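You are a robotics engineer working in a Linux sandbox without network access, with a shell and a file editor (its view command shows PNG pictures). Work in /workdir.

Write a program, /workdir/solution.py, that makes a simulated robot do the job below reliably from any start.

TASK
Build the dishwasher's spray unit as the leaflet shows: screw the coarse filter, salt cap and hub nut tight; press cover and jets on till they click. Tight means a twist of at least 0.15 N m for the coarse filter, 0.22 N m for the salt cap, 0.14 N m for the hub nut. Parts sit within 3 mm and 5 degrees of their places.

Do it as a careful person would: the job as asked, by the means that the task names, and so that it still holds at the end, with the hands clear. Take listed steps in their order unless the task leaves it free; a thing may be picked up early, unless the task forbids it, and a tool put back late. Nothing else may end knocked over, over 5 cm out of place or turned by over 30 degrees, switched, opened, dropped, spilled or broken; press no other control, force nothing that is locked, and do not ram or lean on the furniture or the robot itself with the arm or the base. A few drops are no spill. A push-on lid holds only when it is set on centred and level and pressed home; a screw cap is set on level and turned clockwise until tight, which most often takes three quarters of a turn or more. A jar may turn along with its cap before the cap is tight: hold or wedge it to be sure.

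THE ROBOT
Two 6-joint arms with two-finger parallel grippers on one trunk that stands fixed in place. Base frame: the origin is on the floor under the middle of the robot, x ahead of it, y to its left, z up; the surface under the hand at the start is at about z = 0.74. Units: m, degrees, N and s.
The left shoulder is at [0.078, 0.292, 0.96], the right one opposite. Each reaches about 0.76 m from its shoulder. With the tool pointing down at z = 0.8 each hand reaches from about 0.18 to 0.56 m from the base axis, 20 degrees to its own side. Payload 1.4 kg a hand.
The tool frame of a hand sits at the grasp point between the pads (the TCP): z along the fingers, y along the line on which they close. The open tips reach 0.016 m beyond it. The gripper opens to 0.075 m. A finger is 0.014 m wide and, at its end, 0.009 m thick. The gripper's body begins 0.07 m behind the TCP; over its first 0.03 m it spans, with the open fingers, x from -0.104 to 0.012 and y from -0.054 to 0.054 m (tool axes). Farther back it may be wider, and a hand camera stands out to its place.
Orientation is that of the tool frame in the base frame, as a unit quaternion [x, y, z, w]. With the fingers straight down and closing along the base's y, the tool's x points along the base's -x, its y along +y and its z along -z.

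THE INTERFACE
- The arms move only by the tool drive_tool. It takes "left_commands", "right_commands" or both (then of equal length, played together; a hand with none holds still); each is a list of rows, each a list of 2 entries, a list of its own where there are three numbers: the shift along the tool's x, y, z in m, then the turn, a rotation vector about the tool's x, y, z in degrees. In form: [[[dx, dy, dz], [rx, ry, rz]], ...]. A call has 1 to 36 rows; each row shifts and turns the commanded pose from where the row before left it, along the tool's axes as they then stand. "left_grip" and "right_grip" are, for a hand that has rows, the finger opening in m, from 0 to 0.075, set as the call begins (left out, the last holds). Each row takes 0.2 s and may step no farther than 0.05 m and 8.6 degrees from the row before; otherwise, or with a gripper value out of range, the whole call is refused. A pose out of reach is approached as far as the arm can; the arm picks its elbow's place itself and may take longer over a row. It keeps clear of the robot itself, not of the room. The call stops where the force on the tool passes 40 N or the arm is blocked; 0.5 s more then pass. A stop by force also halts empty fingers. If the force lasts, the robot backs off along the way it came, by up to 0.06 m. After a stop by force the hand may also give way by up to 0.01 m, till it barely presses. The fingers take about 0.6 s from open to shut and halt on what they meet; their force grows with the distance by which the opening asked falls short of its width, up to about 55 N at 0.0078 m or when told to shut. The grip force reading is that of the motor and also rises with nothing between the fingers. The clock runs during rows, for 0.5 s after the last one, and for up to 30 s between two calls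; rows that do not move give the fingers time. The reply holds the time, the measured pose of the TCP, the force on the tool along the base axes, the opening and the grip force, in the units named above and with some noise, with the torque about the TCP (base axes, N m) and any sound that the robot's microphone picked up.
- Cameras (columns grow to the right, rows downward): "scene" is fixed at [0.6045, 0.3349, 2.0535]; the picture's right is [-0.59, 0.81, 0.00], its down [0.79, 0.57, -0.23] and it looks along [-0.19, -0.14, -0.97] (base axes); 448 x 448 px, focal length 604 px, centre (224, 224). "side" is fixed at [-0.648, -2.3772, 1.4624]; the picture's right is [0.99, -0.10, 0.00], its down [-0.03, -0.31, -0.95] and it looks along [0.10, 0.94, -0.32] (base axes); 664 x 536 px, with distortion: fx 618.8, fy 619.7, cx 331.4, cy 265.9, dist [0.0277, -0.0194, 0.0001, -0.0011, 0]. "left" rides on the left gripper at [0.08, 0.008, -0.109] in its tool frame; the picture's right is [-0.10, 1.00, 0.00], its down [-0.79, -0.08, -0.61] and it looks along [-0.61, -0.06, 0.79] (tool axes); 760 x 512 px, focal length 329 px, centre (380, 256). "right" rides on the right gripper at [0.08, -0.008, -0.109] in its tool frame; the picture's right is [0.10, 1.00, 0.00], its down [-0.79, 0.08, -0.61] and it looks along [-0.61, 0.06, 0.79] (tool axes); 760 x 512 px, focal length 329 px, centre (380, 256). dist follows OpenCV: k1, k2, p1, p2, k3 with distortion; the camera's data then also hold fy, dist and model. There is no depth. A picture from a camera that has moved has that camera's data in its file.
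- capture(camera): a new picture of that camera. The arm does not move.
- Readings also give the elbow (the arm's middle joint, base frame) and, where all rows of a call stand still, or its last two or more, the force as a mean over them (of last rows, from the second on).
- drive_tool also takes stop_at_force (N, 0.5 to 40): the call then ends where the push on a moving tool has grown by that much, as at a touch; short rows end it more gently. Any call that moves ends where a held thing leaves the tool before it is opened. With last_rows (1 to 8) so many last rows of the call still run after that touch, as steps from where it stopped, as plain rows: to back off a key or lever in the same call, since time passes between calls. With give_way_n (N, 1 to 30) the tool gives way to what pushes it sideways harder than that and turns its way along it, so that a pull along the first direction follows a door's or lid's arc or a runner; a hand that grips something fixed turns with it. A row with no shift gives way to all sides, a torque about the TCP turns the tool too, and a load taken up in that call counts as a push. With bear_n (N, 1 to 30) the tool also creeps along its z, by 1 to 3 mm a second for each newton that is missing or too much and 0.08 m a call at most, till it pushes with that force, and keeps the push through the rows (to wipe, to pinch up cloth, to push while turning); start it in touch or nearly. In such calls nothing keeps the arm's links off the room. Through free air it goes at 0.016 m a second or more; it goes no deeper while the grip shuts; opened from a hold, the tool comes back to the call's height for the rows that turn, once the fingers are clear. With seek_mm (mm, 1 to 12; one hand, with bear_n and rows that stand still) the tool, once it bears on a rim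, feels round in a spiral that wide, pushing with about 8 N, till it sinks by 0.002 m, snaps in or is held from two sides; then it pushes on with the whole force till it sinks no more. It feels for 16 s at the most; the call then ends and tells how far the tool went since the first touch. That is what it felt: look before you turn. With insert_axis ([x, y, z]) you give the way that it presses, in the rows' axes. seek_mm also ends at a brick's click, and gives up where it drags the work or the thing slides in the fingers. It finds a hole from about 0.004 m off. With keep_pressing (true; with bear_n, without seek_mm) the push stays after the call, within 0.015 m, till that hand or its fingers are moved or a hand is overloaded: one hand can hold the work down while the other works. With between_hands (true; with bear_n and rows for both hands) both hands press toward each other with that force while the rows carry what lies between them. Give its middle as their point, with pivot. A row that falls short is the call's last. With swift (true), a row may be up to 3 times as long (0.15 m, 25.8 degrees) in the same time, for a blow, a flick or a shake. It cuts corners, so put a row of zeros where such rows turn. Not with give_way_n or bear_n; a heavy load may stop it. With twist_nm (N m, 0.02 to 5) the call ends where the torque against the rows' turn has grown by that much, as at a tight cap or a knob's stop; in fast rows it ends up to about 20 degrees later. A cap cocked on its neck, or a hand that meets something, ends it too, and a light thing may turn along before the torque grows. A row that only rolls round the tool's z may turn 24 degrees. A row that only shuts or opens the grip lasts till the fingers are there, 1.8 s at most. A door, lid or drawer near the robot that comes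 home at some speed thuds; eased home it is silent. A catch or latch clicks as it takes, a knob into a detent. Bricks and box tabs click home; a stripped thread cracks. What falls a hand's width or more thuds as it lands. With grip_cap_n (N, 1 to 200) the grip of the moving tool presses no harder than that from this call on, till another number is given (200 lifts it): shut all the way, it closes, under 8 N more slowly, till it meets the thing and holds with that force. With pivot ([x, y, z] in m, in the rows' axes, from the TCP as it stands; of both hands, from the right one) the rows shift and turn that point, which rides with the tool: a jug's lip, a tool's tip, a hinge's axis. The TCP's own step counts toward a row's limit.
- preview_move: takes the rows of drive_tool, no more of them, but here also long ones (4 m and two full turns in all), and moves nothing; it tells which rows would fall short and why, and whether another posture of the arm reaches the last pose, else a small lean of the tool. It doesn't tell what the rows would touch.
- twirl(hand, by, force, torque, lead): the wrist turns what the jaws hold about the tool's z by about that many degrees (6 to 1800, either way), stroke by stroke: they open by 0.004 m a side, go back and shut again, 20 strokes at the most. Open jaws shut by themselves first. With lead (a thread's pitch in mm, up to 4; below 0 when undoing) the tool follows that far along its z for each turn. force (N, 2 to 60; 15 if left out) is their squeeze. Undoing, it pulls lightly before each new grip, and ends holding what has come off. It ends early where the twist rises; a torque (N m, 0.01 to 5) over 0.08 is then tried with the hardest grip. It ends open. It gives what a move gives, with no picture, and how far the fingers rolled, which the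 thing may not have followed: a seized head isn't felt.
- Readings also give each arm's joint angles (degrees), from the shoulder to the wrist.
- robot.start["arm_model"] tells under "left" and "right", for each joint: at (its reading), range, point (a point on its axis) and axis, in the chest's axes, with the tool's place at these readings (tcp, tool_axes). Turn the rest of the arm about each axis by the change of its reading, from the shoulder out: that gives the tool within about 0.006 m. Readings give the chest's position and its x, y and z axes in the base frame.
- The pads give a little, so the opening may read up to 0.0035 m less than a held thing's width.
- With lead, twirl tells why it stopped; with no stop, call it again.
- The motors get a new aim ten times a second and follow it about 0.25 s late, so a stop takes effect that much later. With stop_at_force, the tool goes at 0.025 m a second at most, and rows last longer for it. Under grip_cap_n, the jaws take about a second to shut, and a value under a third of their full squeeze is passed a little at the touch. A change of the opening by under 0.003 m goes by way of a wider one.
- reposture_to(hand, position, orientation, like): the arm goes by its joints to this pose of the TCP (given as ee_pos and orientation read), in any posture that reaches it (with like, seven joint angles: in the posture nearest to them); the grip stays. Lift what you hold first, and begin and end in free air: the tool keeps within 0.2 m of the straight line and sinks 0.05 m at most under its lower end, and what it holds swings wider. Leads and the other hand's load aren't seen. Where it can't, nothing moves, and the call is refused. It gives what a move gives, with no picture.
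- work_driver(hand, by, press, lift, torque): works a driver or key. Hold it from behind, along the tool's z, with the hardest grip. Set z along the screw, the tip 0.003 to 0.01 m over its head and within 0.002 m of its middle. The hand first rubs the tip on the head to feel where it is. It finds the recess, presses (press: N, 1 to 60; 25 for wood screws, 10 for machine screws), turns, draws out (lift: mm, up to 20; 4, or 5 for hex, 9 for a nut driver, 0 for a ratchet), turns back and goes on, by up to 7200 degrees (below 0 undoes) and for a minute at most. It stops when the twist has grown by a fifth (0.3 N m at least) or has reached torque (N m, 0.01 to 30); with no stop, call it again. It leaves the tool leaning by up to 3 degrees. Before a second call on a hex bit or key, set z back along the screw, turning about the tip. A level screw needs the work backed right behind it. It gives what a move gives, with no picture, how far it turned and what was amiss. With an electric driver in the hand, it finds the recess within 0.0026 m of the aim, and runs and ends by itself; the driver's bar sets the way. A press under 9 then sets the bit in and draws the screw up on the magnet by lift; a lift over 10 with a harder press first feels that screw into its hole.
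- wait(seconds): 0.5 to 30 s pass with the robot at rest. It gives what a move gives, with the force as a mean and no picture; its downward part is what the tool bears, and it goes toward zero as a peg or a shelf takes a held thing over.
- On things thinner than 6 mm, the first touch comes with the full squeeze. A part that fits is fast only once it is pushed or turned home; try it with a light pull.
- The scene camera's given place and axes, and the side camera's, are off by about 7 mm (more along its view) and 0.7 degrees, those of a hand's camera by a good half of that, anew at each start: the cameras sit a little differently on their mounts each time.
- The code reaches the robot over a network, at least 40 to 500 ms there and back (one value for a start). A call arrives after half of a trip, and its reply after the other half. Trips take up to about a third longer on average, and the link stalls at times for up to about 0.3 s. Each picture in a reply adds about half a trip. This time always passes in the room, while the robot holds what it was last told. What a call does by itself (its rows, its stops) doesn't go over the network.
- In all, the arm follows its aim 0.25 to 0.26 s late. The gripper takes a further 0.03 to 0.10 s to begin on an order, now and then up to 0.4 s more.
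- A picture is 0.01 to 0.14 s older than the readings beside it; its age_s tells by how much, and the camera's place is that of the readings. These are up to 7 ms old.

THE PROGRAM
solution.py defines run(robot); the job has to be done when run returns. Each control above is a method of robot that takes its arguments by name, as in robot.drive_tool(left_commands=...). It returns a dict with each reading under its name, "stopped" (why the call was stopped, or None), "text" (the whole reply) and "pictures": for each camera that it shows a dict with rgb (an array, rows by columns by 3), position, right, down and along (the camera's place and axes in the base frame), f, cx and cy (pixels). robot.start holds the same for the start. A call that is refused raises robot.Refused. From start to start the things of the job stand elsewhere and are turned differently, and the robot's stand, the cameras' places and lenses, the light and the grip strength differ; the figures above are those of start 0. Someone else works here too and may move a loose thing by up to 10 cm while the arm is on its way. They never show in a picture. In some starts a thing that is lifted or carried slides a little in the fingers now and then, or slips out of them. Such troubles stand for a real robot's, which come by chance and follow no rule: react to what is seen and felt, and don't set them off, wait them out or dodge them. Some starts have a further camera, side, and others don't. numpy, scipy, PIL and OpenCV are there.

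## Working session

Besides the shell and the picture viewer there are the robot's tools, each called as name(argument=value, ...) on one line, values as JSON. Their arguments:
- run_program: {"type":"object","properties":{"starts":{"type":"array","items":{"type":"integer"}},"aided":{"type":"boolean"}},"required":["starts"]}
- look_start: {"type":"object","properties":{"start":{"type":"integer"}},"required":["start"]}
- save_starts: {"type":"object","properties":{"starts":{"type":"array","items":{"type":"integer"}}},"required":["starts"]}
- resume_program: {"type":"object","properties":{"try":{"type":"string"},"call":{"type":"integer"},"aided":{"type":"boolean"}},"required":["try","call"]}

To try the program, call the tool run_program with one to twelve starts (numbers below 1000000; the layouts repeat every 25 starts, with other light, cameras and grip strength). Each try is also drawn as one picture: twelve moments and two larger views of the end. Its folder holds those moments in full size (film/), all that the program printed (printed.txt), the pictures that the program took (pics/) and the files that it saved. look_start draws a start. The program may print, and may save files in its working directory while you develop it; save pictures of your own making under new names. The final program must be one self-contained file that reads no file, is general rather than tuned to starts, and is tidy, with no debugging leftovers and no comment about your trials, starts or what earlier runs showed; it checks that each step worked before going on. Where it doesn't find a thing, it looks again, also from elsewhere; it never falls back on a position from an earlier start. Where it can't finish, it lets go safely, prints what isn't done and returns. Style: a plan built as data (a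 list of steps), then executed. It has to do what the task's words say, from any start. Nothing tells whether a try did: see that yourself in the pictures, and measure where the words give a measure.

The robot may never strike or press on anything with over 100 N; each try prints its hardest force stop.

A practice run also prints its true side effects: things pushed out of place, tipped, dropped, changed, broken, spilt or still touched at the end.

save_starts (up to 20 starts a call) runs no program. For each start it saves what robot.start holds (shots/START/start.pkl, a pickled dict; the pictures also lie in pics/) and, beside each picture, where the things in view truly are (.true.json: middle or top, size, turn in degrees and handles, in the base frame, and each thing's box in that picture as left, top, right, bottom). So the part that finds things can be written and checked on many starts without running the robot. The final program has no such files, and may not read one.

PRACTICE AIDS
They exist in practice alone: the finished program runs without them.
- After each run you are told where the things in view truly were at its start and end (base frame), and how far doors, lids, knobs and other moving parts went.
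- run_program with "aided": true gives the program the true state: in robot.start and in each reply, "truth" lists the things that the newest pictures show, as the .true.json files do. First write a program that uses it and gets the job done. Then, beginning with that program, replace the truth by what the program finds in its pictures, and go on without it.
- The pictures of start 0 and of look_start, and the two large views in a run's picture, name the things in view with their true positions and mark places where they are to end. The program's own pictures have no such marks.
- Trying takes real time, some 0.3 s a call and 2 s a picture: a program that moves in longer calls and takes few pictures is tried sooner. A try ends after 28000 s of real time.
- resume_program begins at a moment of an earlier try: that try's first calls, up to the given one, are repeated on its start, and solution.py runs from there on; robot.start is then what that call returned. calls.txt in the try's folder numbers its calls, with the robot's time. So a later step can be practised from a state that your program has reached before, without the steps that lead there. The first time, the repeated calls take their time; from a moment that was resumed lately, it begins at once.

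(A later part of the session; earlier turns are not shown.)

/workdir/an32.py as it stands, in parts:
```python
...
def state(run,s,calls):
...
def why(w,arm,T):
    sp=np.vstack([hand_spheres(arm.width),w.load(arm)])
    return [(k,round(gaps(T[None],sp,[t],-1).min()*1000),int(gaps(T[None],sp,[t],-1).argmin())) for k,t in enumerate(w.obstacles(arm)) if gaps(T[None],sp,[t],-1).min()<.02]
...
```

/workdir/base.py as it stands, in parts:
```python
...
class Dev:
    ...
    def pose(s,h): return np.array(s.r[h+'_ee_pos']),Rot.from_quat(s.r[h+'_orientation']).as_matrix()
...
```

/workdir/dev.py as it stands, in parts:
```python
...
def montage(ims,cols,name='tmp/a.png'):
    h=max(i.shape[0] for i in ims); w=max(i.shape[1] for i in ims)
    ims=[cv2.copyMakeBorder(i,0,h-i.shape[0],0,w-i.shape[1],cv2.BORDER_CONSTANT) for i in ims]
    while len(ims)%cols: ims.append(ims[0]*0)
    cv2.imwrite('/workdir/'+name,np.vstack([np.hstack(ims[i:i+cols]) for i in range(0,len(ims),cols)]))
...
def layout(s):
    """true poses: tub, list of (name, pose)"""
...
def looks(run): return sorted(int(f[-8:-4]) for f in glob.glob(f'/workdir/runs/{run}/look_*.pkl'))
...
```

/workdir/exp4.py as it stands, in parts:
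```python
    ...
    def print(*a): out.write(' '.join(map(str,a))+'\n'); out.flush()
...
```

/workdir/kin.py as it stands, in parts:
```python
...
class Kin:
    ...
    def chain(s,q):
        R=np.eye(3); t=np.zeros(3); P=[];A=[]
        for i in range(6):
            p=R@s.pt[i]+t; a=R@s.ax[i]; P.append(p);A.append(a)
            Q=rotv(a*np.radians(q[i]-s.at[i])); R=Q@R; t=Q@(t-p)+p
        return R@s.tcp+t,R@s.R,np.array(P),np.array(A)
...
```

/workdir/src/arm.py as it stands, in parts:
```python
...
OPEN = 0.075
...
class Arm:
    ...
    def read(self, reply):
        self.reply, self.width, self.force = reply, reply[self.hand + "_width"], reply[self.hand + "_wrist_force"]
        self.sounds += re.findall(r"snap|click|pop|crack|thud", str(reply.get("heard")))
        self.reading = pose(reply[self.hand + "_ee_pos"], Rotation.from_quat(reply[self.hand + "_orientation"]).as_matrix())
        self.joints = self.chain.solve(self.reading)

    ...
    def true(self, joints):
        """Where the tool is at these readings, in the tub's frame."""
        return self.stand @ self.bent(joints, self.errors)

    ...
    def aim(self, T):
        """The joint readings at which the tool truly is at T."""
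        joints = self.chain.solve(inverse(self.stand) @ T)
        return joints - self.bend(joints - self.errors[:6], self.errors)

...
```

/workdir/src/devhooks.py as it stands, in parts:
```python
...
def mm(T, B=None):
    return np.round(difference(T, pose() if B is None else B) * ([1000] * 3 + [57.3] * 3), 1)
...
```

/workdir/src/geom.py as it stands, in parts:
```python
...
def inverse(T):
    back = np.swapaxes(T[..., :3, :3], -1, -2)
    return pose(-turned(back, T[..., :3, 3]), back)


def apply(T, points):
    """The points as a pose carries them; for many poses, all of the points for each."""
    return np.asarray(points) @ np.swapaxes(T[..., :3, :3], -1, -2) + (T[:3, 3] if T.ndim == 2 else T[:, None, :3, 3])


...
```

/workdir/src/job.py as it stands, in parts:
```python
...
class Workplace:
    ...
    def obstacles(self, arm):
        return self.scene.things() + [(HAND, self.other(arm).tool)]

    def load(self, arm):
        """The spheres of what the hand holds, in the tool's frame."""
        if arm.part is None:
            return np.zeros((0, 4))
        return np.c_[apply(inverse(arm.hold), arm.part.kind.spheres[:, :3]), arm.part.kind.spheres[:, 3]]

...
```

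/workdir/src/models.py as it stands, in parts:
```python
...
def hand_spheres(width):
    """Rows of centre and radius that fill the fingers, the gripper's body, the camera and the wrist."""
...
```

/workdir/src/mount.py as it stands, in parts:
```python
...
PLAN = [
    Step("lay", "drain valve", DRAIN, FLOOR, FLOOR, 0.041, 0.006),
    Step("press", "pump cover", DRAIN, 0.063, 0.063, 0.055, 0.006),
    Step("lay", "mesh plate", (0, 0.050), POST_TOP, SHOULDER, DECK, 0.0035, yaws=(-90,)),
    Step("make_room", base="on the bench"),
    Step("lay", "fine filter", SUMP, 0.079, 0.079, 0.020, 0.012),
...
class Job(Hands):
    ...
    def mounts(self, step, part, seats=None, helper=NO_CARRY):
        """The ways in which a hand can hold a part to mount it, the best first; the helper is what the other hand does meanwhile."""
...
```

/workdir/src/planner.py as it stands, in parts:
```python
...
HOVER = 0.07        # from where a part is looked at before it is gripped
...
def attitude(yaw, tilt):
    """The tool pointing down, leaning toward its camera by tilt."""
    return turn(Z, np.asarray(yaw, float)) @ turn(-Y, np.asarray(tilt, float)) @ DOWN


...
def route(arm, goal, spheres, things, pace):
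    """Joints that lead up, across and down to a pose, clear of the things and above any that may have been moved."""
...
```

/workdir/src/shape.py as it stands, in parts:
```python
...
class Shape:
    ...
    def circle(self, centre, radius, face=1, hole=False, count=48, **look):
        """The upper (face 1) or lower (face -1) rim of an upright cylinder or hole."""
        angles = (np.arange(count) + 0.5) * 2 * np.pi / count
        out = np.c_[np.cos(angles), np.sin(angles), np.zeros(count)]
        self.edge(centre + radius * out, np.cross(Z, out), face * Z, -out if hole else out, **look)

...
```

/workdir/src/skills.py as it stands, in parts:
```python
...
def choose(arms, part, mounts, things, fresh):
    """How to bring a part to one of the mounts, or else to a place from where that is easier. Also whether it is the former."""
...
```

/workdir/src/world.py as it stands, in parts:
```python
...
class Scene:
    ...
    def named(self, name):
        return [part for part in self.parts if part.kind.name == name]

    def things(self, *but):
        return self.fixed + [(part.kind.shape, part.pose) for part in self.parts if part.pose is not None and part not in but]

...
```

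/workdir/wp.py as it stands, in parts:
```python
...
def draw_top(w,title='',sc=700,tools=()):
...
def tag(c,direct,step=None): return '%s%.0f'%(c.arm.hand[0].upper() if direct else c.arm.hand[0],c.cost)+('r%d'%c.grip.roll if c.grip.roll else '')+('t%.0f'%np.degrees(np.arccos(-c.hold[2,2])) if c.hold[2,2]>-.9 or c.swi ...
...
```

```bash
cd /workdir; ls runs | tail -14; cat f.sh; cat an32.py; cat an48.py; echo ----; cat an49.py; echo ----; cat dev.py; cat wpa.sh; cat wp.py
```

```text
035_start24
035_start7
036_start100
036_start101
036_start103
036_start104
036_start105
036_start106
036_start108
036_start110
036_start116
036_start117
036_start120
036_start122
f () 
{ 
    bash nt.sh $1 210 | awk -F'[][ ]' -v a=$2 -v b=$3 '$2>=a && $2<=b' | grep -v "^\[[0-9]* [0-9]*s\] \(down\|shut\|lifted\|located\|survey\|look\)" | sed 's/Grip(.*roll=\([-0-9]*\))/r\1/' | cut -c1-170
}
g () 
{ 
    bash nt.sh $1 210 | awk -F'[][ ]' -v a=$2 -v b=$3 '$2>=a && $2<=b' | grep -v "^\[[0-9]* [0-9]*s\] \(survey\|look\)" | sed 's/Grip(.*roll=\([-0-9]*\))/r\1/' | cut -c1-170
}
from wp import *
def state(run,s,calls):
    w=job(s)
    for c in calls:
        d=pickle.load(open(f'runs/{run}/look_{c:04d}.pkl','rb')); tub=d['tub']; w.calibration.place=np.r_[tub[:2,3],heading(tub)]
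        for a,e in zip(w.arms,d.get('errors',[a.errors for a in w.arms])): a.calibrate(e,tub)
        w.placed={MOUNTS[i]:w.scene.parts[j] for i,j in d.get('placed',())}
        w.scene.fixed[3]=TRUNK,inverse(tub)
        for p,T,l in zip(w.scene.parts,d['poses'],d['loose']): p.pose,p.loose=T,l
        arm=w.arms[d['hand']=='right']; arm.joints=arm.aim(d['camera']@inverse(d['mount'])); arm.width=d['width']
        if d['held'] is not None: arm.part,arm.hold=w.scene.parts[d['held']],d['hold']
    return w,arm
def why(w,arm,T):
    sp=np.vstack([hand_spheres(arm.width),w.load(arm)])
    return [(k,round(gaps(T[None],sp,[t],-1).min()*1000),int(gaps(T[None],sp,[t],-1).argmin())) for k,t in enumerate(w.obstacles(arm)) if gaps(T[None],sp,[t],-1).min()<.02]
if __name__=='__main__':
  for run,s,calls in (('032_start4',4,(4,17)),('032_start22',22,(7,3)),('032_start3',3,looks('032_start3')[-3:])):
    w,arm=state(run,s,calls); goal=inverse(w.calibration.tub) @ pose((0.24, arm.side * 0.365, 1.03), attitude(arm.side * 20, 0))
    print(run,arm.hand,mm(arm.tool),arm.joints,why(w,arm,arm.tool),why(w,arm,goal),mm(w.arms[1].tool))
    print([ (round(T[2,3],2),why(w,arm,T)) for T in arm.true(arm.sweep(arm.tool,goal,.06))])
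from an32 import *
run='036_start100'; L=looks(run); w,arm=state(run,0,[c for c in L if c<=81]); part=w.scene.named('mesh plate')[0]; step=PLAN[2]
ims=[draw_top(w,run)]
c,direct=choose(w.arms,part,w.mounts(step,part),w.scene.things(part),True); print(tag(c,direct),mm(c.source),mm(c.target),mm(c.hold))
arm.joints=arm.aim(shifted(c.source@c.hold,(0,.02,.033))); arm.part,arm.hold,arm.width=part,c.hold,.011; part.pose=None
goal=shifted(c.target,.03*Z)@c.hold
print(arm.joints,arm.aim(goal),why(w,arm,arm.tool),why(w,arm,goal))
for h in 0.05,.15,.25:
    a,b=(shifted(T,max(0,h-T[2,3])*Z) for T in (arm.tool,goal)); print(h,[why(w,arm,T) for T in arm.true(arm.sweep(a,b,.05))])
print([tag(m,True)+' %d'%heading(m.hold) for m in w.mounts(step,part)])
run='036_start106'; L=looks(run); w,arm=state(run,6,L); part=w.scene.named('mesh plate')[0]; print(mm(part.pose))
ims+=[draw_top(w,run)]; montage(ims,1)
m=w.mounts(step,part); print([tag(m,True)+' %d'%heading(m.hold) for m in m])
print([tag(taking(c,part,w.scene.things(part)),True) for c in m])
print([tag(c,True)+' %d'%heading(c.hold) for c in fetches_of(w.arms,part,w.scene.things(part))])
print([(p.kind.name,mm(p.pose)[:3]) for p in w.scene.parts if p.pose is not None])
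----
from wp import *
run='036_start106'; prev=None; ims=[]
L=looks(run)
for a,b in zip(L,L[1:]):
    d=pickle.load(open(f'runs/{run}/look_{b:04d}.pkl','rb')); T=d['poses'][1]
    if T is not None and (prev is None or np.abs(T-prev).max()>1e-4): print(a,b,mm(T)); prev=T
for c in L[2:10]:
    pic,S,d=relook(run,c)
    S.parts[1].pose=None; d2=pickle.load(open(f'runs/{run}/look_{L[-1]:04d}.pkl','rb'))
    pic.camera=inverse(d2['tub'])@d['tub']@pic.camera
    fit=pic.fit(KINDS['spray arm'].shape,prev,spread((8,8,1.5),(0,0,8)),[],reach=3); print(c,fit.share,fit.count)
    if fit.share>.6 and fit.count>40 and len(ims)<2: im=canvas(pic); draw(im,pic,KINDS['spray arm'].shape,fit.pose); ims.append(im)
run='036_start110'; k=KINDS['pump cover']; T=pose((-.116,-.261,0)); res=[]
for c in looks(run)[:45]:
    pic,S,d=relook(run,c); u=pic.project(T[:3,3])
    if not pic.shows(u[None])[0]: continue
    part=S.named('pump cover')[0]; others=S.things(part)
    fit=pic.fit(k.shape,T,spread((8,8,0),0),pic.screens(k.shape,T,others),reach=9)
    cand=[mm(a)[:2] for a in candidates(pic,k,0,AREA,S.fixed[:1])]
    print(c,d['hand'],np.round(u),'%.2f %d'%(fit.share,fit.count),'painted',painted(pic,k,fit.pose,others),'free',S.free(part,fit.pose),'steep %.2f'%unit(pic.camera[:3,3]-T[:3,3])[2],cand)
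    if len(ims)<4 and unit(pic.camera[:3,3]-T[:3,3])[2]>.7: im=canvas(pic); draw(im,pic,k.shape,fit.pose); ims.append(im)
montage(ims,2)
----
import os; os.environ['OMP_NUM_THREADS']=os.environ['OPENBLAS_NUM_THREADS']='1'
import pickle,sys,glob,time
for _m in open('/workdir/src/ORDER').read().split(): exec(compile(open(f'/workdir/src/{_m}.py').read(),f'src/{_m}.py','exec'))
np.set_printoptions(precision=2,suppress=True,linewidth=200)
def read(pic): return pose(pic['position'],Rotation.from_matrix(np.array([pic['right'],pic['down'],pic['along']]).T).as_matrix())
def MOUNT(h):
    s=1 if h=='left' else -1
    return pose((.08,s*.00786,-.109),Rotation.from_matrix([[-s*.0974,-.787,-.6092],[.99525,-s*.0772,-s*.0594],[0,-.6121,.7908]]).as_matrix())
def canvas(pic,z=1,gain=1): return cv2.resize(np.clip(pic.rgb[:,:,::-1]*gain,0,255).astype('uint8'),None,fx=z,fy=z,interpolation=cv2.INTER_CUBIC)
def draw(im,pic,shape,at,others=(),col=(0,255,0),z=1,masked=True):
    for u in pic.edges(shape,at,others,masked)[2]: cv2.circle(im,np.int32(((u+.5)*z-.5)*16),12,col,-1,cv2.LINE_AA,4)
def montage(ims,cols,name='tmp/a.png'):
    h=max(i.shape[0] for i in ims); w=max(i.shape[1] for i in ims)
    ims=[cv2.copyMakeBorder(i,0,h-i.shape[0],0,w-i.shape[1],cv2.BORDER_CONSTANT) for i in ims]
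    while len(ims)%cols: ims.append(ims[0]*0)
    cv2.imwrite('/workdir/'+name,np.vstack([np.hstack(ims[i:i+cols]) for i in range(0,len(ims),cols)]))
from truth import things as _things
def layout(s):
    """true poses: tub, list of (name, pose)"""
    T={}
    for k in (s%25,s%25+25):
        for t in _things(k): T[t['name'],tuple(t['centre'])]=t
    T=list(T.values()); T=[t for i,t in enumerate(T) if not any(u['name']==t['name'] and np.linalg.norm(np.subtract(u['centre'],t['centre']))<.005 for u in T[:i])]
    P=lambda t:pose((*t['centre'][:2],t['foot_top_z'][0]),turn(Z,float(t['yaw'])))
    c=[t for t in T if t['name']=='crumb catcher']
    tub=P(c[0])@pose((-.41,.05,0),turn(Z,90.)) if c else None
    return tub,[(t['name'],P(t)) for t in T]
cv2.setNumThreads(1)
_sums={}
def relook(run,call):
    """-> picture, scene, record of a logged look"""
    d=pickle.load(open(f'/workdir/runs/{run}/look_{call:04d}.pkl','rb'))
    if run not in _sums: _sums[run]={int(cv2.imread(f).sum()):f for f in glob.glob(f'/workdir/runs/{run}/pics/*t.png')}
    d['shot']['rgb']=cv2.imread(_sums[run][d['sum']])[:,:,::-1]
    S=Scene(inverse(d['tub']))
    for p,T,l in zip(S.parts,d['poses'],d['loose']): p.pose,p.loose=T,l
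    d['tool']=d['camera']@inverse(d['mount'])
    return Picture(d['shot'],d['camera'],d['mount'],d['width']),S,d
def looks(run): return sorted(int(f[-8:-4]) for f in glob.glob(f'/workdir/runs/{run}/look_*.pkl'))
def mm(T,B=None): return np.round(difference(T,pose() if B is None else B)*([1000]*3+[57.3]*3),1)
(python3 wp.py $(seq 0 12) > tmp/w0.txt 2>&1 &  python3 wp.py $(seq 13 24) > tmp/w1.txt 2>&1; wait); cat tmp/w0.txt tmp/w1.txt
from an8 import *
def note(*a): pass
import dev; dev.note=note
SEED=int(os.environ.get('SEED',0))
def job(s):
    r=R(); r.start=pickle.load(open(f'shots/{s}/start.pkl','rb')); tub,parts=layout(s)
    if tub is None: tub=pose((.41,.185,.74),turn(Z,float(TUB19)))
    w=Job(r); w.calibration.place=np.r_[tub[:2,3],heading(tub)]
    rng=np.random.default_rng(s*100+SEED)
    for a in w.arms: a.calibrate(rng.normal(size=len(Arm.DOUBT))*Arm.DOUBT*(SEED>0),tub)
    S=w.scene=Scene(inverse(tub))
    for n,T in parts:
        free=[p for p in S.named(n) if p.pose is None]
        if free: free[0].pose=inverse(tub)@T
    return w
TUB19=-0.4
def draw_top(w,title='',sc=700,tools=()):
    tub=w.calibration.tub; im=np.full((int(.55*sc),int(1.1*sc),3),235,np.uint8)
    def px(P): return np.c_[(.55-P[...,1].ravel())*sc,(.65-P[...,0].ravel())*sc]
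    cv2.rectangle(im,tuple(np.int32(px(np.array([.168,.43,0]))[0])),tuple(np.int32(px(np.array([0,-.43,0]))[0])),(90,90,90),-1)
    for shape,at in w.scene.things():
        if shape is TRUNK: continue
        T=tub@at; col=(0,0,0)
        for p in w.scene.parts:
            if p.pose is at: col={'orange jet':(0,120,255),'drain valve':(0,0,255),'salt cap':(0,160,0),'hub nut':(255,0,0),'fine filter':(255,120,0),'white jet':(200,0,200),'pump cover':(200,0,200)}.get(p.kind.name,(80,80,80))
        for lo,hi in shape.boxes:
            P=apply(T,[(lo[0],lo[1],0),(hi[0],lo[1],0),(hi[0],hi[1],0),(lo[0],hi[1],0)]); cv2.polylines(im,[np.int32(px(P))],True,col,1,cv2.LINE_AA)
        for x,y,_,r,lo,hi in shape.tubes: cv2.circle(im,tuple(np.int32(px(apply(T,(x,y,0)))[0])),int(r*sc+.5),col,1 if r>.017 else -1,cv2.LINE_AA)
    return cv2.putText(im,title,(4,18),0,.6,(0,0,200),2)
def tag(c,direct,step=None): return '%s%.0f'%(c.arm.hand[0].upper() if direct else c.arm.hand[0],c.cost)+('r%d'%c.grip.roll if c.grip.roll else '')+('t%.0f'%np.degrees(np.arccos(-c.hold[2,2])) if c.hold[2,2]>-.9 or c.swing and c.hold[2,2]>-.99 else '')+('s%d'%c.swing if 0<c.swing<195 else '')+('P' if c.grip in BLADE_GRIPS else '')+('W' if c.grip.width==.038 else '')+('a%d'%(c.grip.xy[0]*1000) if c.grip.xy[0] and not c.grip.yaws else '')+('h' if c.grip.risk in(5,8,10,19,11,13,22) and not c.grip.yaws and c.grip.height>.008 else '')
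def pk(w,part,c): row.append('>'+part.kind.name.split()[0]+':'+tag(c,False)); c.arm.part=part
def la(w,arm,target): arm.part.pose=target; arm.part=None
def rk(w,cup,part,uses):
    c=w.fetch(cup,uses); c.arm.part=None; row.append('RAKE %s %s '%(np.round(part.pose[:2,3]*1000),np.round(c.target[:,:2,3]*1000).tolist())); part.pose=trailing(c.target[:,:3,3],part); cup.pose=None; c.arm.part,c.arm.grip,c.arm.hold=cup,c.grip,c.hold; w.put_down(c.arm)
row=[]
Job.pick=pk; Job.lay_aside=la; Job.rake=rk; Job.turn_blade=lambda w,g,*a:(w.spin(g),row.append("TURN%.0f"%g)); Job.survey=lambda *a:None
if __name__=='__main__':
  for s in map(int,sys.argv[1:]):
    w=job(s); row=[]; t=time.process_time()
    for p in w.scene.parts:
        if p.pose is None and p.kind.grips: p.pose=pose((.15,-.33,0))
    for step in PLAN:
        if step.action=='make_room': row.append('['); w.make_room(step); row.append(']')
        if not step.part: continue
        parts=[p for p in w.scene.named(step.part) if p.loose and p.pose is not None]
        part=min(parts,key=lambda part: np.linalg.norm(part.pose[:3,3]-w.seats(step)[0,:3,3]))
        try:
            h=NO_CARRY if step.base=='tub' else w.pair(step,part)
            if h.cost>8 and step.base!='tub': row.append('H%.0f'%h.cost)
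            c=w.fetch(part,lambda:w.mounts(step,part,helper=h)); row.pop()
            if len(tag(c,True))>2: row.append(step.part.split()[0]+':'+tag(c,True))
        except Failure as f: row.append('FAIL '+step.part+str(np.round(part.pose[:2,3]*1000)))
        part.pose,part.loose,w.placed[step]=w.seats(step)[0],False,part
    print(s,'%.0fs'%(time.process_time()-t),' '.join(row),flush=True)
```

```bash
cd /workdir; for d in runs/036_*; do echo == $d; grep -h "FAIL\|STOP\|blocked" $d/notes.txt | cut -c1-220; done
```

```text
== runs/036_start100
[88 188s] FAILURE lay mesh plate no free way for the left hand
[111 233s] FAILURE lay mesh plate no free way for the left hand
[131 271s] FAILURE lay mesh plate no free way for the left hand
[155 314s] FAILURE lay mesh plate no free way for the left hand
[181 358s] FAILURE lay mesh plate no free way for the left hand
[208 402s] FAILURE lay mesh plate no free way for the left hand
[229 441s] FAILURE lay mesh plate no free way for the left hand
== runs/036_start101
[90 194s] blocked 0.018000000000000002 [-0.5 -3.3 21.1 -0.4  0.1  0. ] [ -59.8 -310.1   41.1  170.9   55.5   -0.3] [2.8, -5.0, -1.2]
[90 194s] FAILURE press pump cover the fingers met something beside it
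== runs/036_start103
[193 454s] blocked 0 [-3.1 -0.1 -4.2 -0.1  0.6  0.2] [ 188.3 -145.9   69.3  -28.9  135.    11.4] [2.9, 1.2, -0.4]
[193 454s] FAILURE lay fine filter the fingers met something beside it
[267 608s] blocked 0.01928060988620898 [-9.6  2.5 11.9  0.3  0.6  0. ] [ 95.2 -36.1  63.4   6.1 159.6  -0.8] [3.1, -1.4, -0.5]
[267 608s] FAILURE screw coarse filter the fingers met something beside it
[355 787s] blocked 0 [-3.3 -2.  -4.6 -0.1  0.7 -0. ] [  68.1 -155.5   25.9 -120.2 -133.4    0.9] [-1.7, -0.2, -1.5]
[355 787s] FAILURE lay salt seal the fingers met something beside it
[517 1123s] blocked 0.011677406036526847 [-2.6  4.4  6.7  0.4  0.5  0.2] [-103.3 -151.    24.2  101.   139.6   -8.8] [-3.7, 4.0, 1.5]
[517 1123s] FAILURE lay bearing washer the fingers met something beside it
[615 1312s] blocked 0.020000000000000004 [-2.4  2.5 11.   0.5  0.3  0. ] [ -48.7 -195.8   31.  -178.5  -18.8    0.3] [1.8, -2.7, 0.0]
[615 1312s] FAILURE screw hub nut the fingers met something beside it
== runs/036_start104
== runs/036_start105
[71 186s] blocked 0.013 [-0.7 -0.4 21.5 -0.4  0.3 -0.1] [ 101.1   17.    46.5  -46.6 -173.7    0.8] [-1.7, 0.5, 5.7]
[71 186s] FAILURE press pump cover the fingers met something beside it
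[161 348s] FAILURE lay mesh plate the fingers did not close on it
[165 357s] FAILURE lay mesh plate it is not where it was
[522 1117s] STOP stopped in row 9 (left hand): the held thing left the tool; the commanded pose is now the measured one
[522 1117s] FAILURE lay spray arm the left hand was stopped on its way: stopped in row 9 (left hand): the held thing left the tool; the commanded pose is now the measured one
[815 1778s] FAILURE press white jet it is not where it was
[822 1801s] FAILURE press white jet it is not where it was
== runs/036_start106
[74 149s] blocked 0.018277679013983788 [-3.4  3.7 13.   0.4  0.8  0.1] [ 236.8   -8.3   33.9  128.5 -115.5   10. ] [-3.1, 0.7, 0.9]
[74 149s] FAILURE press pump cover the fingers met something beside it
[114 206s] FAILURE lay mesh plate no hand can bring it to its place
[115 212s] FAILURE lay mesh plate no hand can bring it to its place
[115 212s] FAILURE lay mesh plate no hand can bring it to its place
[115 212s] FAILURE lay mesh plate no hand can bring it to its place
[115 212s] FAILURE lay mesh plate no hand can bring it to its place
[115 212s] FAILURE lay mesh plate no hand can bring it to its place
[115 212s] FAILURE lay mesh plate no hand can bring it to its place
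== runs/036_start108
[160 290s] FAILURE lay mesh plate the fingers did not close on it
[164 299s] FAILURE lay mesh plate it is not where it was
[477 883s] FAILURE lay bearing washer it is not where it was
== runs/036_start110
[262 610s] FAILURE press pump cover it is nowhere to be seen
[358 842s] FAILURE press pump cover it is nowhere to be seen
[458 1077s] FAILURE press pump cover it is nowhere to be seen
== runs/036_start116
[141 368s] blocked 0 [ 2.3  2.6  9.2  0.3 -0.5 -0. ] [ 180.  -169.1   40.   -29.3  137.8   10.6] [-8.2, -4.3, 0.8]
[141 368s] FAILURE lay drain valve the fingers met something beside it
[332 736s] blocked 0 [ 3.   0.6  3.4 -0.3 -0.4  0.2] [121.9  20.7  33.8  25.  159.8  -4.2] [3.7, -0.7, 0.0]
[332 736s] FAILURE make room on the bench the fingers met something beside it
[504 1059s] FAILURE lay salt seal it is not where it was
[1227 2506s] blocked 0 [-2.5  1.6 -0.6  0.2  0.3  0.1] [-116.6 -180.7   18.4  -64.4 -167.7   -0.2] [-2.6, 3.2, -0.3]
[1227 2506s] FAILURE press white jet the fingers met something beside it
== runs/036_start117
[141 287s] FAILURE press pump cover it does not go home
[203 396s] FAILURE lay mesh plate no free way for the left hand
== runs/036_start120
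== runs/036_start122
[127 231s] STOP stopped in row 8 (left hand): the arm was blocked; the commanded pose is now the measured one
[127 231s] FAILURE lay mesh plate the left hand was stopped on its way: stopped in row 8 (left hand): the arm was blocked; the commanded pose is now the measured one
[128 242s] STOP stopped in row 24 (left hand): the arm was blocked; the commanded pose is now the measured one
[128 242s] FAILURE lay mesh plate the left hand was stopped on its way: stopped in row 24 (left hand): the arm was blocked; the commanded pose is now the measured one
[274 503s] blocked 0 [ 0.7  1.6  6.3  0.7 -0.1 -0. ] [ 190.1  -99.9   69.8  -78.7 -161.7   -1. ] [-2.1, -0.1, 13.2]
[274 503s] FAILURE screw coarse filter the fingers met something beside it
[280 517s] FAILURE screw coarse filter it is not where it was
[538 922s] FAILURE lay spray arm it is not where it was
[721 1326s] FAILURE press orange jet the fingers did not close on it
[725 1337s] FAILURE press orange jet it is not where it was
[968 1741s] FAILURE press white jet the spray arm cannot be held
[1013 1847s] FAILURE press white jet the spray arm cannot be held
[1065 1960s] FAILURE press white jet the spray arm cannot be held
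[1111 2067s] FAILURE press white jet the spray arm cannot be held
```

```bash
cd /workdir; ls runs/036_start103 | head -20; sed -n '260,270p' runs/036_start103/calls.txt | cut -c1-330; echo; sed -n '187,194p' runs/036_start103/calls.txt | cut -c1-330; echo; sed -n '610,617p' runs/036_start103/calls.txt | cut -c1-330; echo;  sed -n '85,91p' runs/036_start101/calls.txt | cut -c1-330
```

```text
calls.txt
film
film.png
look_0002.pkl
look_0004.pkl
look_0008.pkl
look_0011.pkl
look_0014.pkl
look_0019.pkl
look_0023.pkl
look_0026.pkl
look_0031.pkl
look_0044.pkl
look_0062.pkl
look_0066.pkl
look_0080.pkl
look_0090.pkl
look_0100.pkl
look_0118.pkl
look_0123.pkl
260 594.6 s wait
261 595.1 s capture
262 600.0 s drive_tool
263 601.8 s drive_tool
264 603.3 s drive_tool
265 604.7 s drive_tool
266 607.1 s drive_tool
267 608.2 s drive_tool
268 610.9 s drive_tool
269 618.9 s drive_tool
270 620.3 s wait

187 446.2 s drive_tool
188 447.5 s drive_tool
189 449.7 s drive_tool
190 450.8 s drive_tool
191 451.9 s drive_tool
192 453.2 s drive_tool
193 454.3 s drive_tool
194 457.1 s drive_tool

610 1303.8 s drive_tool
611 1305.2 s drive_tool
612 1307.7 s drive_tool
613 1308.9 s drive_tool
614 1310.1 s drive_tool
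615 1311.5 s drive_tool
616 1314.3 s drive_tool
617 1327.3 s drive_tool

85 187.9 s drive_tool
86 188.8 s drive_tool
87 189.6 s drive_tool
88 191.5 s drive_tool
89 192.5 s drive_tool
90 193.5 s drive_tool
91 196.0 s drive_tool
```

```bash
cd /workdir; . f.sh; cat nt.sh; g 036_start122 100 150;  sed -n '122,131p' runs/036_start122/calls.txt | cut -c1-330; g 036_start122 900 1160
```

```text
#!/bin/bash
sed 's/stopped in row \([0-9]*\) ([a-z]* hand): the force on the tool changed by as much as was asked[^]"]*/F\1/g' /workdir/runs/$1/notes.txt | cut -c1-${2:-260}
[102 177s] down [-1.   0.   0.2 -0.3 -0.  -0.1]
[103 178s] shut 0.031 30.2 [-2.2 -0.7 -0.4 -0.1  0.  -0.3]
[104 180s] lifted 0.031 [0. 0. 0.] []
[107 189s] in hand 0.94 32 / 0.91 30 [ 1.4  0.1 -0.8 -0.  -0.4  0. ] [ 2.   0.  -1.8 -0.  -1.3 -0. ]
[107 189s] base 0.96 150 [-0.8  0.2 -0.4 -0.1  0.1  0.1]
[113 195s] presented [ 0.2 -0.2  9.8 -0.2  0.3 -0.2]
[114 197s] lowered 8 ["F7"] [-0.8 -1.5  6.9 -0.4  0.3 -0.1] [0.9, -0.1, 0.3]
[115 200s] lowered 12 ["F8"] [-1.6 -2.1  7.2 -0.4  0.4 -0.1] [0.0, -0.4, -0.2]
[116 201s] felt 0.001 [-0.6 -0.2  5.   0.1  0.2  0. ] [-0.9, -0.5, 2.8]
[117 205s] felt 0.0015 [-0.5  0.   5.7 -0.  -0.1  0.1] [-1.6, -1.8, 1.7]
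[118 210s] felt 0.002 [0.  0.2 2.2 0.1 0.1 0. ] [-0.5, -0.9, -0.2]
[119 212s] lowered 12 ['heard: snap', "F11"] [-0.2  0.1 -0.4  0.2  0.   0.1] [-3.7, -1.7, 1.4]
[125 218s] base 0.95 181 [-0.5  0.1  0.2 -0.1  0.2  0. ]
[125 218s] mounted 0.94 58 [-0.2 -0.1  0.6 -0.   0.2  0. ]
[125 218s] ===== mesh plate 18.3 left r0 tilt 39 0 [ 30.5 279.7   0.    0.   -0.    4.1] [-89. 280.   0.]
[127 231s] STOP stopped in row 8 (left hand): the arm was blocked; the commanded pose is now the measured one
[127 231s] FAILURE lay mesh plate the left hand was stopped on its way: stopped in row 8 (left hand): the arm was blocked; the commanded pose is now the measured one
[127 231s] ===== mesh plate 26.3 left r0 tilt 39 0 [ 30.5 279.7   0.    0.   -0.    4.1] [-89. 280.   0.]
[128 242s] STOP stopped in row 24 (left hand): the arm was blocked; the commanded pose is now the measured one
[128 242s] FAILURE lay mesh plate the left hand was stopped on its way: stopped in row 24 (left hand): the arm was blocked; the commanded pose is now the measured one
[128 242s] ===== mesh plate 34.3 left r0 tilt 39 0 [ 30.5 279.7   0.    0.   -0.    4.1] [-89. 280.   0.]
[132 255s] located mesh plate [-0.1 -1.4 -0.6  0.  -0.  -0.1]
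[141 265s] down [-0.1 -0.6 -1.1  0.3 -0.3 -0. ]
[142 267s] shut 0.0113 33.2 [-1.  -0.2 -0.1  0.1 -0.  -0. ]
[143 269s] lifted 0.0113 [0. 0. 0.] ['stops so far: 2']
[148 282s] in hand 0.84 163 / 0.85 165 [-1.5 -1.   0.6  0.  -0.1  0.2] [-1.6 -1.   0.7 -0.  -0.1  0.2]
[150 287s] aside ['stops so far: 2', "F8"] [ 2.6  0.2 -0.4  0.1 -0.3 -0.4]
122 216.1 s drive_tool
123 217.2 s wait
124 218.3 s wait
125 218.4 s capture
126 228.1 s drive_tool
127 230.8 s drive_tool
128 241.6 s drive_tool
129 252.6 s drive_tool
130 253.7 s wait
131 254.8 s wait
[904 1609s] presented [ 0.3  0.2  8.3 -0.   0.  -0. ]
[905 1611s] lowered 8 ['stops so far: 2', "F8"] [-0.4 -0.7  1.3  0.1 -0.2 -0. ] [-4.0, -1.0, -0.7]
[906 1615s] pressed 15 ['heard: snap', 'stops so far: 2', "F13"] [-0.4, -0.2, 0.5]
[915 1625s] base 0.89 96 [-0.3  1.   0.2 -0.1  0.  -0.1]
[915 1625s] mounted 0.94 66 [ 0.2  0.4 -0.7  0.2 -0.   0. ]
[915 1625s] pair 6.7 0 right
[915 1625s] ===== white jet 11.2 right r0 tilt 0 0 [ 203.4 -262.5    0.    -0.    -0.     6. ] [-111.  180.    0.]
[919 1643s] located white jet [ 1.6 -0.5 -0.   0.  -0.   0. ]
[922 1649s] down [-0.  -0.1 -0.7 -0.2  0.1 -0.3]
[923 1651s] shut 0.0148 30.3 [-0.7 -0.1 -1.1  0.1  0.3 -0.3]
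[924 1653s] lifted 0.0148 [0. 0. 0.] ['stops so far: 2']
[929 1668s] in hand 1.00 24 / 1.00 24 [ 1.  -0.   0.4 -0.  -0.1  0. ] [ 0.4  0.   1.4 -0.1  0.4  0. ]
[931 1672s] aside ['stops so far: 2', "F8"] [-0.8 -0.4  0.7 -0.   0.2 -0.2]
[934 1676s] ===== white jet 4.7 left r0 tilt 0 0 [-111.8  179.6    0.     0.     0.    83.8] [-72.  -1. 120.]
[939 1691s] located white jet [ 1.6 -1.9 -0.  -0.  -0.   0. ]
[952 1706s] down [ 0.9 -0.   0.2  0.1 -0.2 -0. ]
[953 1706s] shut 0.0147 35.2 [ 0.5  0.   0.9  0.1 -0.2 -0. ]
[954 1709s] lifted 0.0147 [0. 0. 0.] ['stops so far: 2']
[962 1732s] base 0.92 36 [ 0.4  0.2  1.1  0.  -0.1 -0.4]
[965 1736s] base 0.93 37 [-0.2  0.4  0.9  0.  -0.  -0.2]
[968 1741s] base 0.90 36 [ 0.3 -0.3  1.2  0.  -0.1 -0.2]
[968 1741s] FAILURE press white jet the spray arm cannot be held
[980 1787s] in hand 0.92 24 / 1.00 26 [-0.8  0.1  0.5  0.  -0.1  0. ] [-2.7  0.   3.6  0.3  0.6  0. ]
[982 1790s] aside ['stops so far: 2', "F4"] [-4.2 -0.9  4.8 -0.1  0.9  0.2]
[986 1796s] pair 6.7 0 right
[986 1796s] ===== white jet 4.7 left r0 tilt 0 0 [-115.2  199.1    0.     0.     0.    78.2] [-72.  -1. 120.]
[989 1800s] located white jet [ 0.5  2.5 -0.  -0.  -0.   0. ]
[997 1811s] down [ 0.  -0.3  0.4 -0.  -0.1 -0. ]
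[998 1812s] shut 0.0151 30.7 [ 0.3 -0.4 -1.  -0.  -0.1  0.1]
[999 1815s] lifted 0.0151 [0. 0. 0.] ['stops so far: 2']
[1005 1835s] base 0.82 33 [ 0.3  0.4  1.1  0.  -0.1 -0.1]
[1008 1840s] base 0.88 35 [ 0.1  0.1  1.   0.  -0.1 -0.1]
[1013 1847s] base 0.85 34 [ 0.5  0.1  1.2  0.  -0.1 -0.2]
[1013 1847s] FAILURE press white jet the spray arm cannot be held
[1026 1895s] in hand 0.88 22 / 0.88 23 [ 1.7  0.   0.5 -0.  -0.1  0. ] [ 0.7  0.   2.1  0.   0.2 -0. ]
[1028 1898s] aside ['stops so far: 2', "F6"] [-0.1  1.2 -0.6  0.3 -0.4 -0. ]
[1032 1905s] pair 6.7 0 right
[1032 1905s] ===== white jet 4.7 left r0 tilt 0 0 [-111.1  201.2    0.     0.     0.    84. ] [-72.  -1. 120.]
[1036 1910s] located white jet [-0.  -0.4 -0.  -0.  -0.   0. ]
[1050 1925s] down [ 0.7  1.1  1.4 -0.2  0.1  0.1]
[1051 1926s] shut 0.015 34.3 [ 0.2 -0.4 -0.8 -0.1  0.2 -0. ]
[1052 1928s] lifted 0.015 [0. 0. 0.] ['stops so far: 2']
[1059 1949s] base 0.90 36 [ 0.6  0.2  1.1  0.  -0.1  0.2]
[1062 1954s] base 0.88 35 [-0.3  0.6  0.9  0.  -0.   0.1]
[1065 1960s] base 0.93 37 [ 0.3  0.3  1.1  0.  -0.1 -0.4]
[1065 1960s] FAILURE press white jet the spray arm cannot be held
[1079 2008s] in hand 0.96 25 / 0.96 25 [ 1.3  0.   0.6 -0.  -0.1  0. ] [ 0.  -0.   2.7  0.2  0.3 -0. ]
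[1081 2012s] aside ['stops so far: 2', "F6"] [ 0.6  0.2 -0.4  0.1 -0.2 -0.2]
[1085 2018s] pair 6.7 0 right
[1085 2018s] ===== white jet 4.7 left r0 tilt 0 0 [-110.4  200.2    0.     0.     0.    83.9] [-72.  -1. 120.]
[1088 2022s] located white jet [-0.5  0.7 -0.  -0.  -0.   0. ]
[1094 2031s] down [-0.3  0.3  0.7 -0.  -0.1  0.2]
[1095 2032s] shut 0.0146 30.4 [-0.5 -0.1  0.5 -0.3 -0.3  0.2]
[1096 2034s] lifted 0.0146 [0. 0. 0.] ['stops so far: 2']
[1103 2055s] base 0.93 37 [ 0.2  0.   1.1  0.  -0.1 -0.2]
[1107 2061s] base 1.00 39 [ 0.1  0.5  1.   0.  -0.  -0.3]
[1111 2067s] base 0.90 35 [ 0.7 -0.2  1.4  0.  -0.1 -0.4]
[1111 2067s] FAILURE press white jet the spray arm cannot be held
[1123 2114s] in hand 0.88 23 / 1.00 26 [ 0.2 -0.   0.5  0.  -0.1  0. ] [-1.4 -0.   3.1  0.2  0.7  0. ]
[1125 2117s] aside ['stops so far: 2', "F5"] [ 0.1  0.4 -0.6 -0.1  0.2 -0.1]
[1129 2124s] pair 6.7 0 right
[1129 2124s] ===== white jet 4.7 left r0 tilt 0 0 [-110.9  200.4    0.     0.     0.    83.9] [-72.  -1. 120.]
[1132 2128s] located white jet [-0.3  0.6 -0.  -0.  -0.   0. ]
[1143 2140s] down [ 0.1  0.  -0.2  0.1  0.1  0. ]
[1144 2141s] shut 0.015 34.6 [ 0.1  1.7  1.1 -0.1  0.1  0. ]
[1145 2144s] lifted 0.015 [0. 0. 0.] ['stops so far: 2']
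[1152 2165s] base 0.90 36 [-0.2  0.1  0.8  0.  -0.  -0. ]
[1155 2170s] base 1.00 40 [-0.4  0.5  0.7  0.   0.  -0.3]
```

```bash
cd /workdir; cat runs/036_start122/printed.txt; ls runs/036_start122 | grep -v "^look\|^v0\|^v1"; cat > an50.py <<'E'
from an32 import *
run='036_start122'; L=looks(run); w,arm=state(run,22,[c for c in L if c<=125]); part=w.scene.named('mesh plate')[0]; step=PLAN[2]
c,direct=choose(w.arms,part,w.mounts(step,part),w.scene.things(part),True); print(tag(c,direct),mm(c.source),mm(c.target),mm(c.hold))
print(arm.hand,[a.joints for a in w.arms], mm(w.calibration.tub))
a=c.arm; goal=c.source@c.bite@pose(-HOVER*Z)
tub=w.calibration.tub
if arm is not a:
    a.joints=a.aim(inverse(tub)@pose((.24,.365,1.03),attitude(20,0)))
    g=inverse(tub)@pose((.24,-.365,1.03),attitude(-20,0))
    p=route(arm,g,hand_spheres(OPEN),w.obstacles(arm),.04); print('park',len(p)); arm.joints=p[-1]
p=route(a,goal,hand_spheres(OPEN),w.obstacles(a),.04)
for j in p: print(j, np.round((tub@a.true(j))[:3,3]*1000), why(w,a,a.true(j)))
print(a.chain.limits.T)
montage([draw_top(w,run)],1)
E
python3 an50.py
```

```text
The spray unit is built.
calls.txt
film
film.png
notes.txt
pics
printed.txt
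solution.py
l18t39 [ 30.5 279.7   0.    0.   -0.    4.1] [-89. 280.   0.   0.   0. -48.] [  3.1 -36.   21.8   0.  141.    0. ]
right [array([ 62.18,  40.26,  50.32,  61.73, 106.4 ,  35.84]), array([28.35, 42.16, 73.29, 60.57, 89.86,  3.97])] [ 421.6 -159.9  740.     0.     0.   -45.1]
park 16
[-21.09  -7.05  96.32  87.5   90.35   0.97] [ 245.  367. 1040.] []
[-20.58  -6.36  95.54  87.5   90.34   1.47] [ 249.  366. 1041.] []
[-19.08  -4.31  93.23  87.5   90.3    2.98] [ 261.  364. 1043.] []
[-16.65  -1.    89.51  87.5   90.25   5.41] [ 280.  358. 1046.] []
[-13.4    3.43  84.52  87.5   90.18   8.66] [ 305.  349. 1047.] []
[-9.47  8.79 78.49 87.5  90.1  12.59] [ 335.  334. 1048.] [(1, 14, 51)]
[-5.02 14.84 71.68 87.5  90.   17.03] [ 368.  312. 1045.] [(1, 7, 51)]
[-0.27 21.31 64.38 87.5  89.9  21.78] [ 400.  284. 1039.] [(1, 4, 51)]
[ 4.59 27.93 56.93 87.5  89.79 26.64] [ 429.  250. 1030.] [(1, 8, 51)]
[ 9.35 34.41 49.64 87.5  89.69 31.4 ] [ 453.  212. 1018.] [(1, 18, 51)]
[13.79 40.46 42.83 87.5  89.6  35.84] [ 470.  173. 1004.] []
[17.72 45.81 36.8  87.5  89.51 39.77] [480. 137. 990.] []
[20.97 50.24 31.81 87.5  89.44 43.02] [486. 107. 977.] []
[23.4  53.56 28.08 87.5  89.39 45.45] [487.  83. 966.] []
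[24.91 55.6  25.78 87.5  89.36 46.95] [488.  69. 960.] []
[25.41 56.29 25.   87.5  89.34 47.46] [488.  64. 957.] []
[25.44 56.21 25.   87.08 89.19 46.5 ] [489.  63. 958.] []
[25.5  55.96 25.   85.84 88.75 43.7 ] [492.  61. 960.] []
[25.61 55.56 25.   83.86 88.04 39.24] [497.  58. 964.] []
[25.75 55.05 25.   81.29 87.12 33.42] [504.  55. 969.] []
[25.92 54.44 25.   78.29 86.04 26.65] [513.  51. 975.] []
[26.09 53.8  25.   75.07 84.89 19.38] [522.  46. 983.] []
[26.27 53.15 25.   71.86 83.73 12.12] [533.  42. 991.] []
[26.43 52.55 25.   68.86 82.66  5.34] [ 543.   37. 1000.] []
[26.57 52.04 25.   66.29 81.73 -0.47] [ 551.   33. 1009.] []
[26.68 51.64 25.   64.31 81.03 -4.93] [ 558.   30. 1016.] []
[26.75 51.39 25.   63.07 80.58 -7.74] [ 563.   28. 1021.] []
[26.77 51.31 25.   62.65 80.43 -8.69] [ 564.   27. 1022.] []
[26.78 51.9  25.   62.05 80.43 -8.69] [ 567.   26. 1018.] []
[26.81 53.66 25.   60.28 80.45 -8.67] [ 574.   22. 1004.] []
[26.84 56.48 25.   57.51 80.47 -8.64] [585.  17. 982.] []
[26.89 51.04 43.41 44.22 80.5  -8.6 ] [587.  16. 948.] []
[26.94 49.88 54.42 34.36 80.53 -8.56] [587.  16. 909.] []
[26.99 50.71 61.3  26.65 80.56 -8.52] [587.  16. 872.] []
[27.03 52.29 65.31 21.04 80.58 -8.49] [587.  16. 843.] []
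[27.05 53.69 67.3  17.65 80.6  -8.47] [587.  16. 823.] []
[27.06 54.24 67.89 16.51 80.6  -8.46] [587.  16. 816.] []
[[-148.  -88.   25.  -88.    2. -118.]
 [ 173.  118.  175.   88.  178.  118.]]
```

```bash
cd /workdir; cat >> an50.py <<'E'
for k in 5,6:
    a.joints=p[k]; q=route(a,goal,hand_spheres(OPEN),w.obstacles(a),.04); print()
    for n,j in enumerate(q): print(n+1,j, np.round((tub@a.true(j))[:3,3]*1000), why(w,a,a.true(j)))
print(a.chain.points, a.chain.axes, a.chain.tool)
E
python3 an50.py | tail -85; ls runs/036_start122/film; ls shots/22/pics
```

```text
 [ 173.  118.  175.   88.  178.  118.]]

1 [-9.47  8.79 78.49 87.5  90.1  12.59] [ 335.  334. 1048.] [(1, 14, 51)]
2 [-9.61  8.52 78.79 87.25 89.67 11.76] [ 335.  334. 1048.] [(1, 14, 51)]
3 [-10.04   7.72  79.68  86.5   88.42   9.3 ] [ 334.  334. 1048.] [(1, 15, 51)]
4 [-10.73   6.44  81.12  85.29  86.41   5.35] [ 332.  334. 1047.] [(1, 16, 51)]
5 [-11.64   4.73  83.04  83.68  83.73   0.09] [ 331.  334. 1047.] [(1, 18, 51)]
6 [-12.74   2.69  85.33  81.76  80.53  -6.2 ] [ 329.  335. 1046.] []
7 [-13.96   0.42  87.88  79.62  76.96 -13.22] [ 328.  335. 1046.] []
8 [-15.25  -1.97  90.57  77.36  73.19 -20.61] [ 328.  335. 1045.] []
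9 [-16.54  -4.37  93.26  75.1   69.43 -27.99] [ 329.  335. 1045.] []
10 [-17.76  -6.64  95.82  72.96  65.86 -35.01] [ 330.  335. 1045.] []
11 [-18.86  -8.68  98.11  71.04  62.66 -41.3 ] [ 331.  335. 1045.] []
12 [-19.77 -10.39 100.02  69.43  59.98 -46.56] [ 333.  335. 1046.] []
13 [-20.46 -11.67 101.46  68.23  57.97 -50.51] [ 334.  334. 1047.] []
14 [-20.89 -12.47 102.36  67.48  56.72 -52.97] [ 335.  334. 1047.] []
15 [-21.04 -12.74 102.66  67.22  56.29 -53.8 ] [ 335.  334. 1048.] []
16 [-20.58 -12.13 102.12  66.98  56.52 -53.37] [ 339.  333. 1048.] []
17 [-19.21 -10.32 100.5   66.27  57.21 -52.08] [ 348.  332. 1049.] []
18 [-17.    -7.4   97.87  65.12  58.33 -49.99] [ 364.  328. 1050.] []
19 [-14.02  -3.46  94.34  63.56  59.84 -47.18] [ 385.  321. 1050.] []
20 [-10.38   1.34  90.03  61.67  61.67 -43.76] [ 412.  309. 1048.] []
21 [ -6.24   6.82  85.11  59.51  63.77 -39.85] [ 442.  291. 1045.] [(1, 19, 16)]
22 [ -1.74  12.76  79.78  57.17  66.04 -35.61] [ 473.  267. 1038.] [(1, 14, 16)]
23 [  2.93  18.94  74.24  54.73  68.4  -31.2 ] [ 503.  237. 1029.] [(1, 14, 16)]
24 [  7.61  25.11  68.69  52.3   70.76 -26.79] [ 530.  202. 1017.] []
25 [ 12.1   31.06  63.36  49.96  73.03 -22.55] [ 552.  164. 1003.] []
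26 [ 16.25  36.53  58.45  47.8   75.12 -18.64] [567. 125. 988.] []
27 [ 19.88  41.33  54.14  45.9   76.96 -15.21] [578.  89. 973.] []
28 [ 22.86  45.27  50.6   44.35  78.46 -12.4 ] [583.  58. 960.] []
29 [ 25.08  48.2   47.98  43.2   79.58 -10.31] [586.  35. 950.] []
30 [26.44 50.   46.36 42.49 80.27 -9.03] [587.  21. 943.] []
31 [26.9  50.61 45.81 42.25 80.51 -8.59] [587.  16. 941.] []
32 [26.92 50.13 49.4  39.13 80.51 -8.58] [587.  16. 929.] []
33 [26.95 49.98 56.78 31.9  80.54 -8.55] [587.  16. 898.] []
34 [27.   51.31 63.2  24.14 80.57 -8.51] [587.  16. 859.] []
35 [27.04 53.3  66.82 18.52 80.59 -8.48] [587.  16. 828.] []
36 [27.06 54.24 67.89 16.51 80.6  -8.46] [587.  16. 816.] []

1 [-5.03 14.83 71.68 87.5  90.   17.03] [ 368.  312. 1045.] [(1, 7, 51)]
2 [-5.15 14.49 72.1  87.11 89.55 16.11] [ 368.  312. 1045.] [(1, 7, 51)]
3 [-5.53 13.48 73.34 85.98 88.22 13.42] [ 367.  312. 1045.] [(1, 8, 51)]
4 [-6.14 11.85 75.33 84.16 86.09  9.11] [ 366.  313. 1045.] [(1, 9, 51)]
5 [-6.94  9.72 77.96 81.77 83.29  3.43] [ 364.  313. 1045.] [(1, 11, 51)]
6 [-7.89  7.19 81.06 78.94 79.98 -3.29] [ 363.  313. 1044.] [(1, 14, 51)]
7 [ -8.92   4.41  84.46  75.84  76.34 -10.66] [ 363.  314. 1044.] [(1, 19, 51)]
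8 [ -9.99   1.56  87.97  72.64  72.59 -18.25] [ 363.  314. 1043.] []
9 [-11.03  -1.22  91.37  69.53  68.96 -25.63] [ 364.  314. 1043.] []
10 [-11.98  -3.75  94.47  66.7   65.64 -32.35] [ 365.  314. 1043.] []
11 [-12.78  -5.89  97.1   64.31  62.84 -38.03] [ 366.  313. 1044.] []
12 [-13.38  -7.51  99.09  62.49  60.71 -42.34] [ 367.  313. 1044.] []
13 [-13.76  -8.52 100.33  61.36  59.38 -45.03] [ 368.  312. 1045.] []
14 [-13.89  -8.87 100.75  60.98  58.93 -45.95] [ 368.  312. 1045.] []
15 [-13.54  -8.33 100.47  60.6   59.12 -45.63] [ 371.  312. 1044.] []
16 [-12.51  -6.74  99.64  59.47  59.66 -44.68] [ 380.  309. 1042.] []
17 [-10.82  -4.14  98.29  57.65  60.56 -43.14] [ 394.  305. 1038.] []
18 [ -8.55  -0.63  96.46  55.17  61.76 -41.06] [ 413.  297. 1032.] []
19 [ -5.75   3.67  94.22  52.14  63.24 -38.5 ] [ 436.  286. 1022.] []
20 [ -2.54   8.62  91.65  48.65  64.94 -35.56] [ 462.  269. 1010.] []
21 [  0.98  14.05  88.82  44.83  66.8  -32.34] [489. 248. 994.] [(1, 16, 16)]
22 [  4.7   19.77  85.84  40.8   68.77 -28.94] [514. 223. 975.] [(1, 16, 16)]
23 [  8.47  25.6   82.8   36.69  70.77 -25.48] [537. 193. 953.] []
24 [ 12.19  31.32  79.82  32.66  72.73 -22.08] [556. 161. 930.] []
25 [ 15.71  36.75  76.99  28.83  74.6  -18.85] [570. 129. 905.] []
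26 [ 18.92  41.7   74.42  25.35  76.3  -15.91] [579.  97. 882.] []
27 [ 21.72  46.    72.17  22.31  77.77 -13.36] [585.  70. 860.] []
28 [ 23.99  49.51  70.35  19.84  78.98 -11.27] [587.  47. 842.] []
29 [25.68 52.11 69.   18.01 79.87 -9.73] [587.  30. 828.] []
30 [26.71 53.7  68.17 16.89 80.42 -8.78] [587.  19. 819.] []
31 [27.06 54.24 67.89 16.51 80.6  -8.46] [587.  16. 816.] []
32 [27.06 54.24 67.89 16.51 80.6  -8.46] [587.  16. 816.] []
[[0.06 0.3  0.92]
 [0.08 0.3  0.96]
 [0.12 0.3  1.22]
 [0.35 0.3  1.12]
 [0.39 0.3  1.05]
 [0.35 0.3  1.02]] [[ 0.    0.   -1.  ]
 [ 0.    1.    0.  ]
 [ 0.    1.    0.  ]
 [ 0.    1.    0.  ]
 [ 1.   -0.    0.01]
 [-0.01  0.    1.  ]] [[-1.    0.01  0.01  0.31]
 [ 0.01  1.   -0.    0.3 ]
 [-0.01 -0.   -1.    0.88]
 [ 0.    0.    0.    1.  ]]
00_0s.png
01_53s.png
02_128s.png
03_212s.png
04_340s.png
05_523s.png
06_799s.png
07_984s.png
08_1220s.png
09_1508s.png
10_1864s.png
11_2270s.png
000_left.json
000_left.png
000_left.true.json
000_right.json
000_right.png
000_right.true.json
000_scene.json
000_scene.png
000_scene.true.json
000_side.json
000_side.png
000_side.true.json
```

```bash
cd /workdir; cat > an51.py <<'E'
from wp import *
ims=[]
for s in 22,0:
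  r=pickle.load(open(f'shots/{s}/start.pkl','rb')); tub,_=layout(s)
  for cam in 'scene','side':
    if cam not in r['pictures']: continue
    p=r['pictures'][cam]; im=cv2.resize(p['rgb'][:,:,::-1].copy(),None,fx=1.5,fy=1.5); C=read(p)
    for z in 0,.1,.2,.3:
        P=apply(inverse(C)@tub,np.c_[np.linspace(-.3,.4,15),np.full(15,.415),np.full(15,z)])
        for u in (P[:,:2]/P[:,2:]*p['f']+(p['cx'],p['cy']))*1.5: cv2.circle(im,np.int32(u),1,(0,0,255),-1)
    ims.append(im)
montage(ims,2)
E
python3 an51.py
```

```text
(no output)
```

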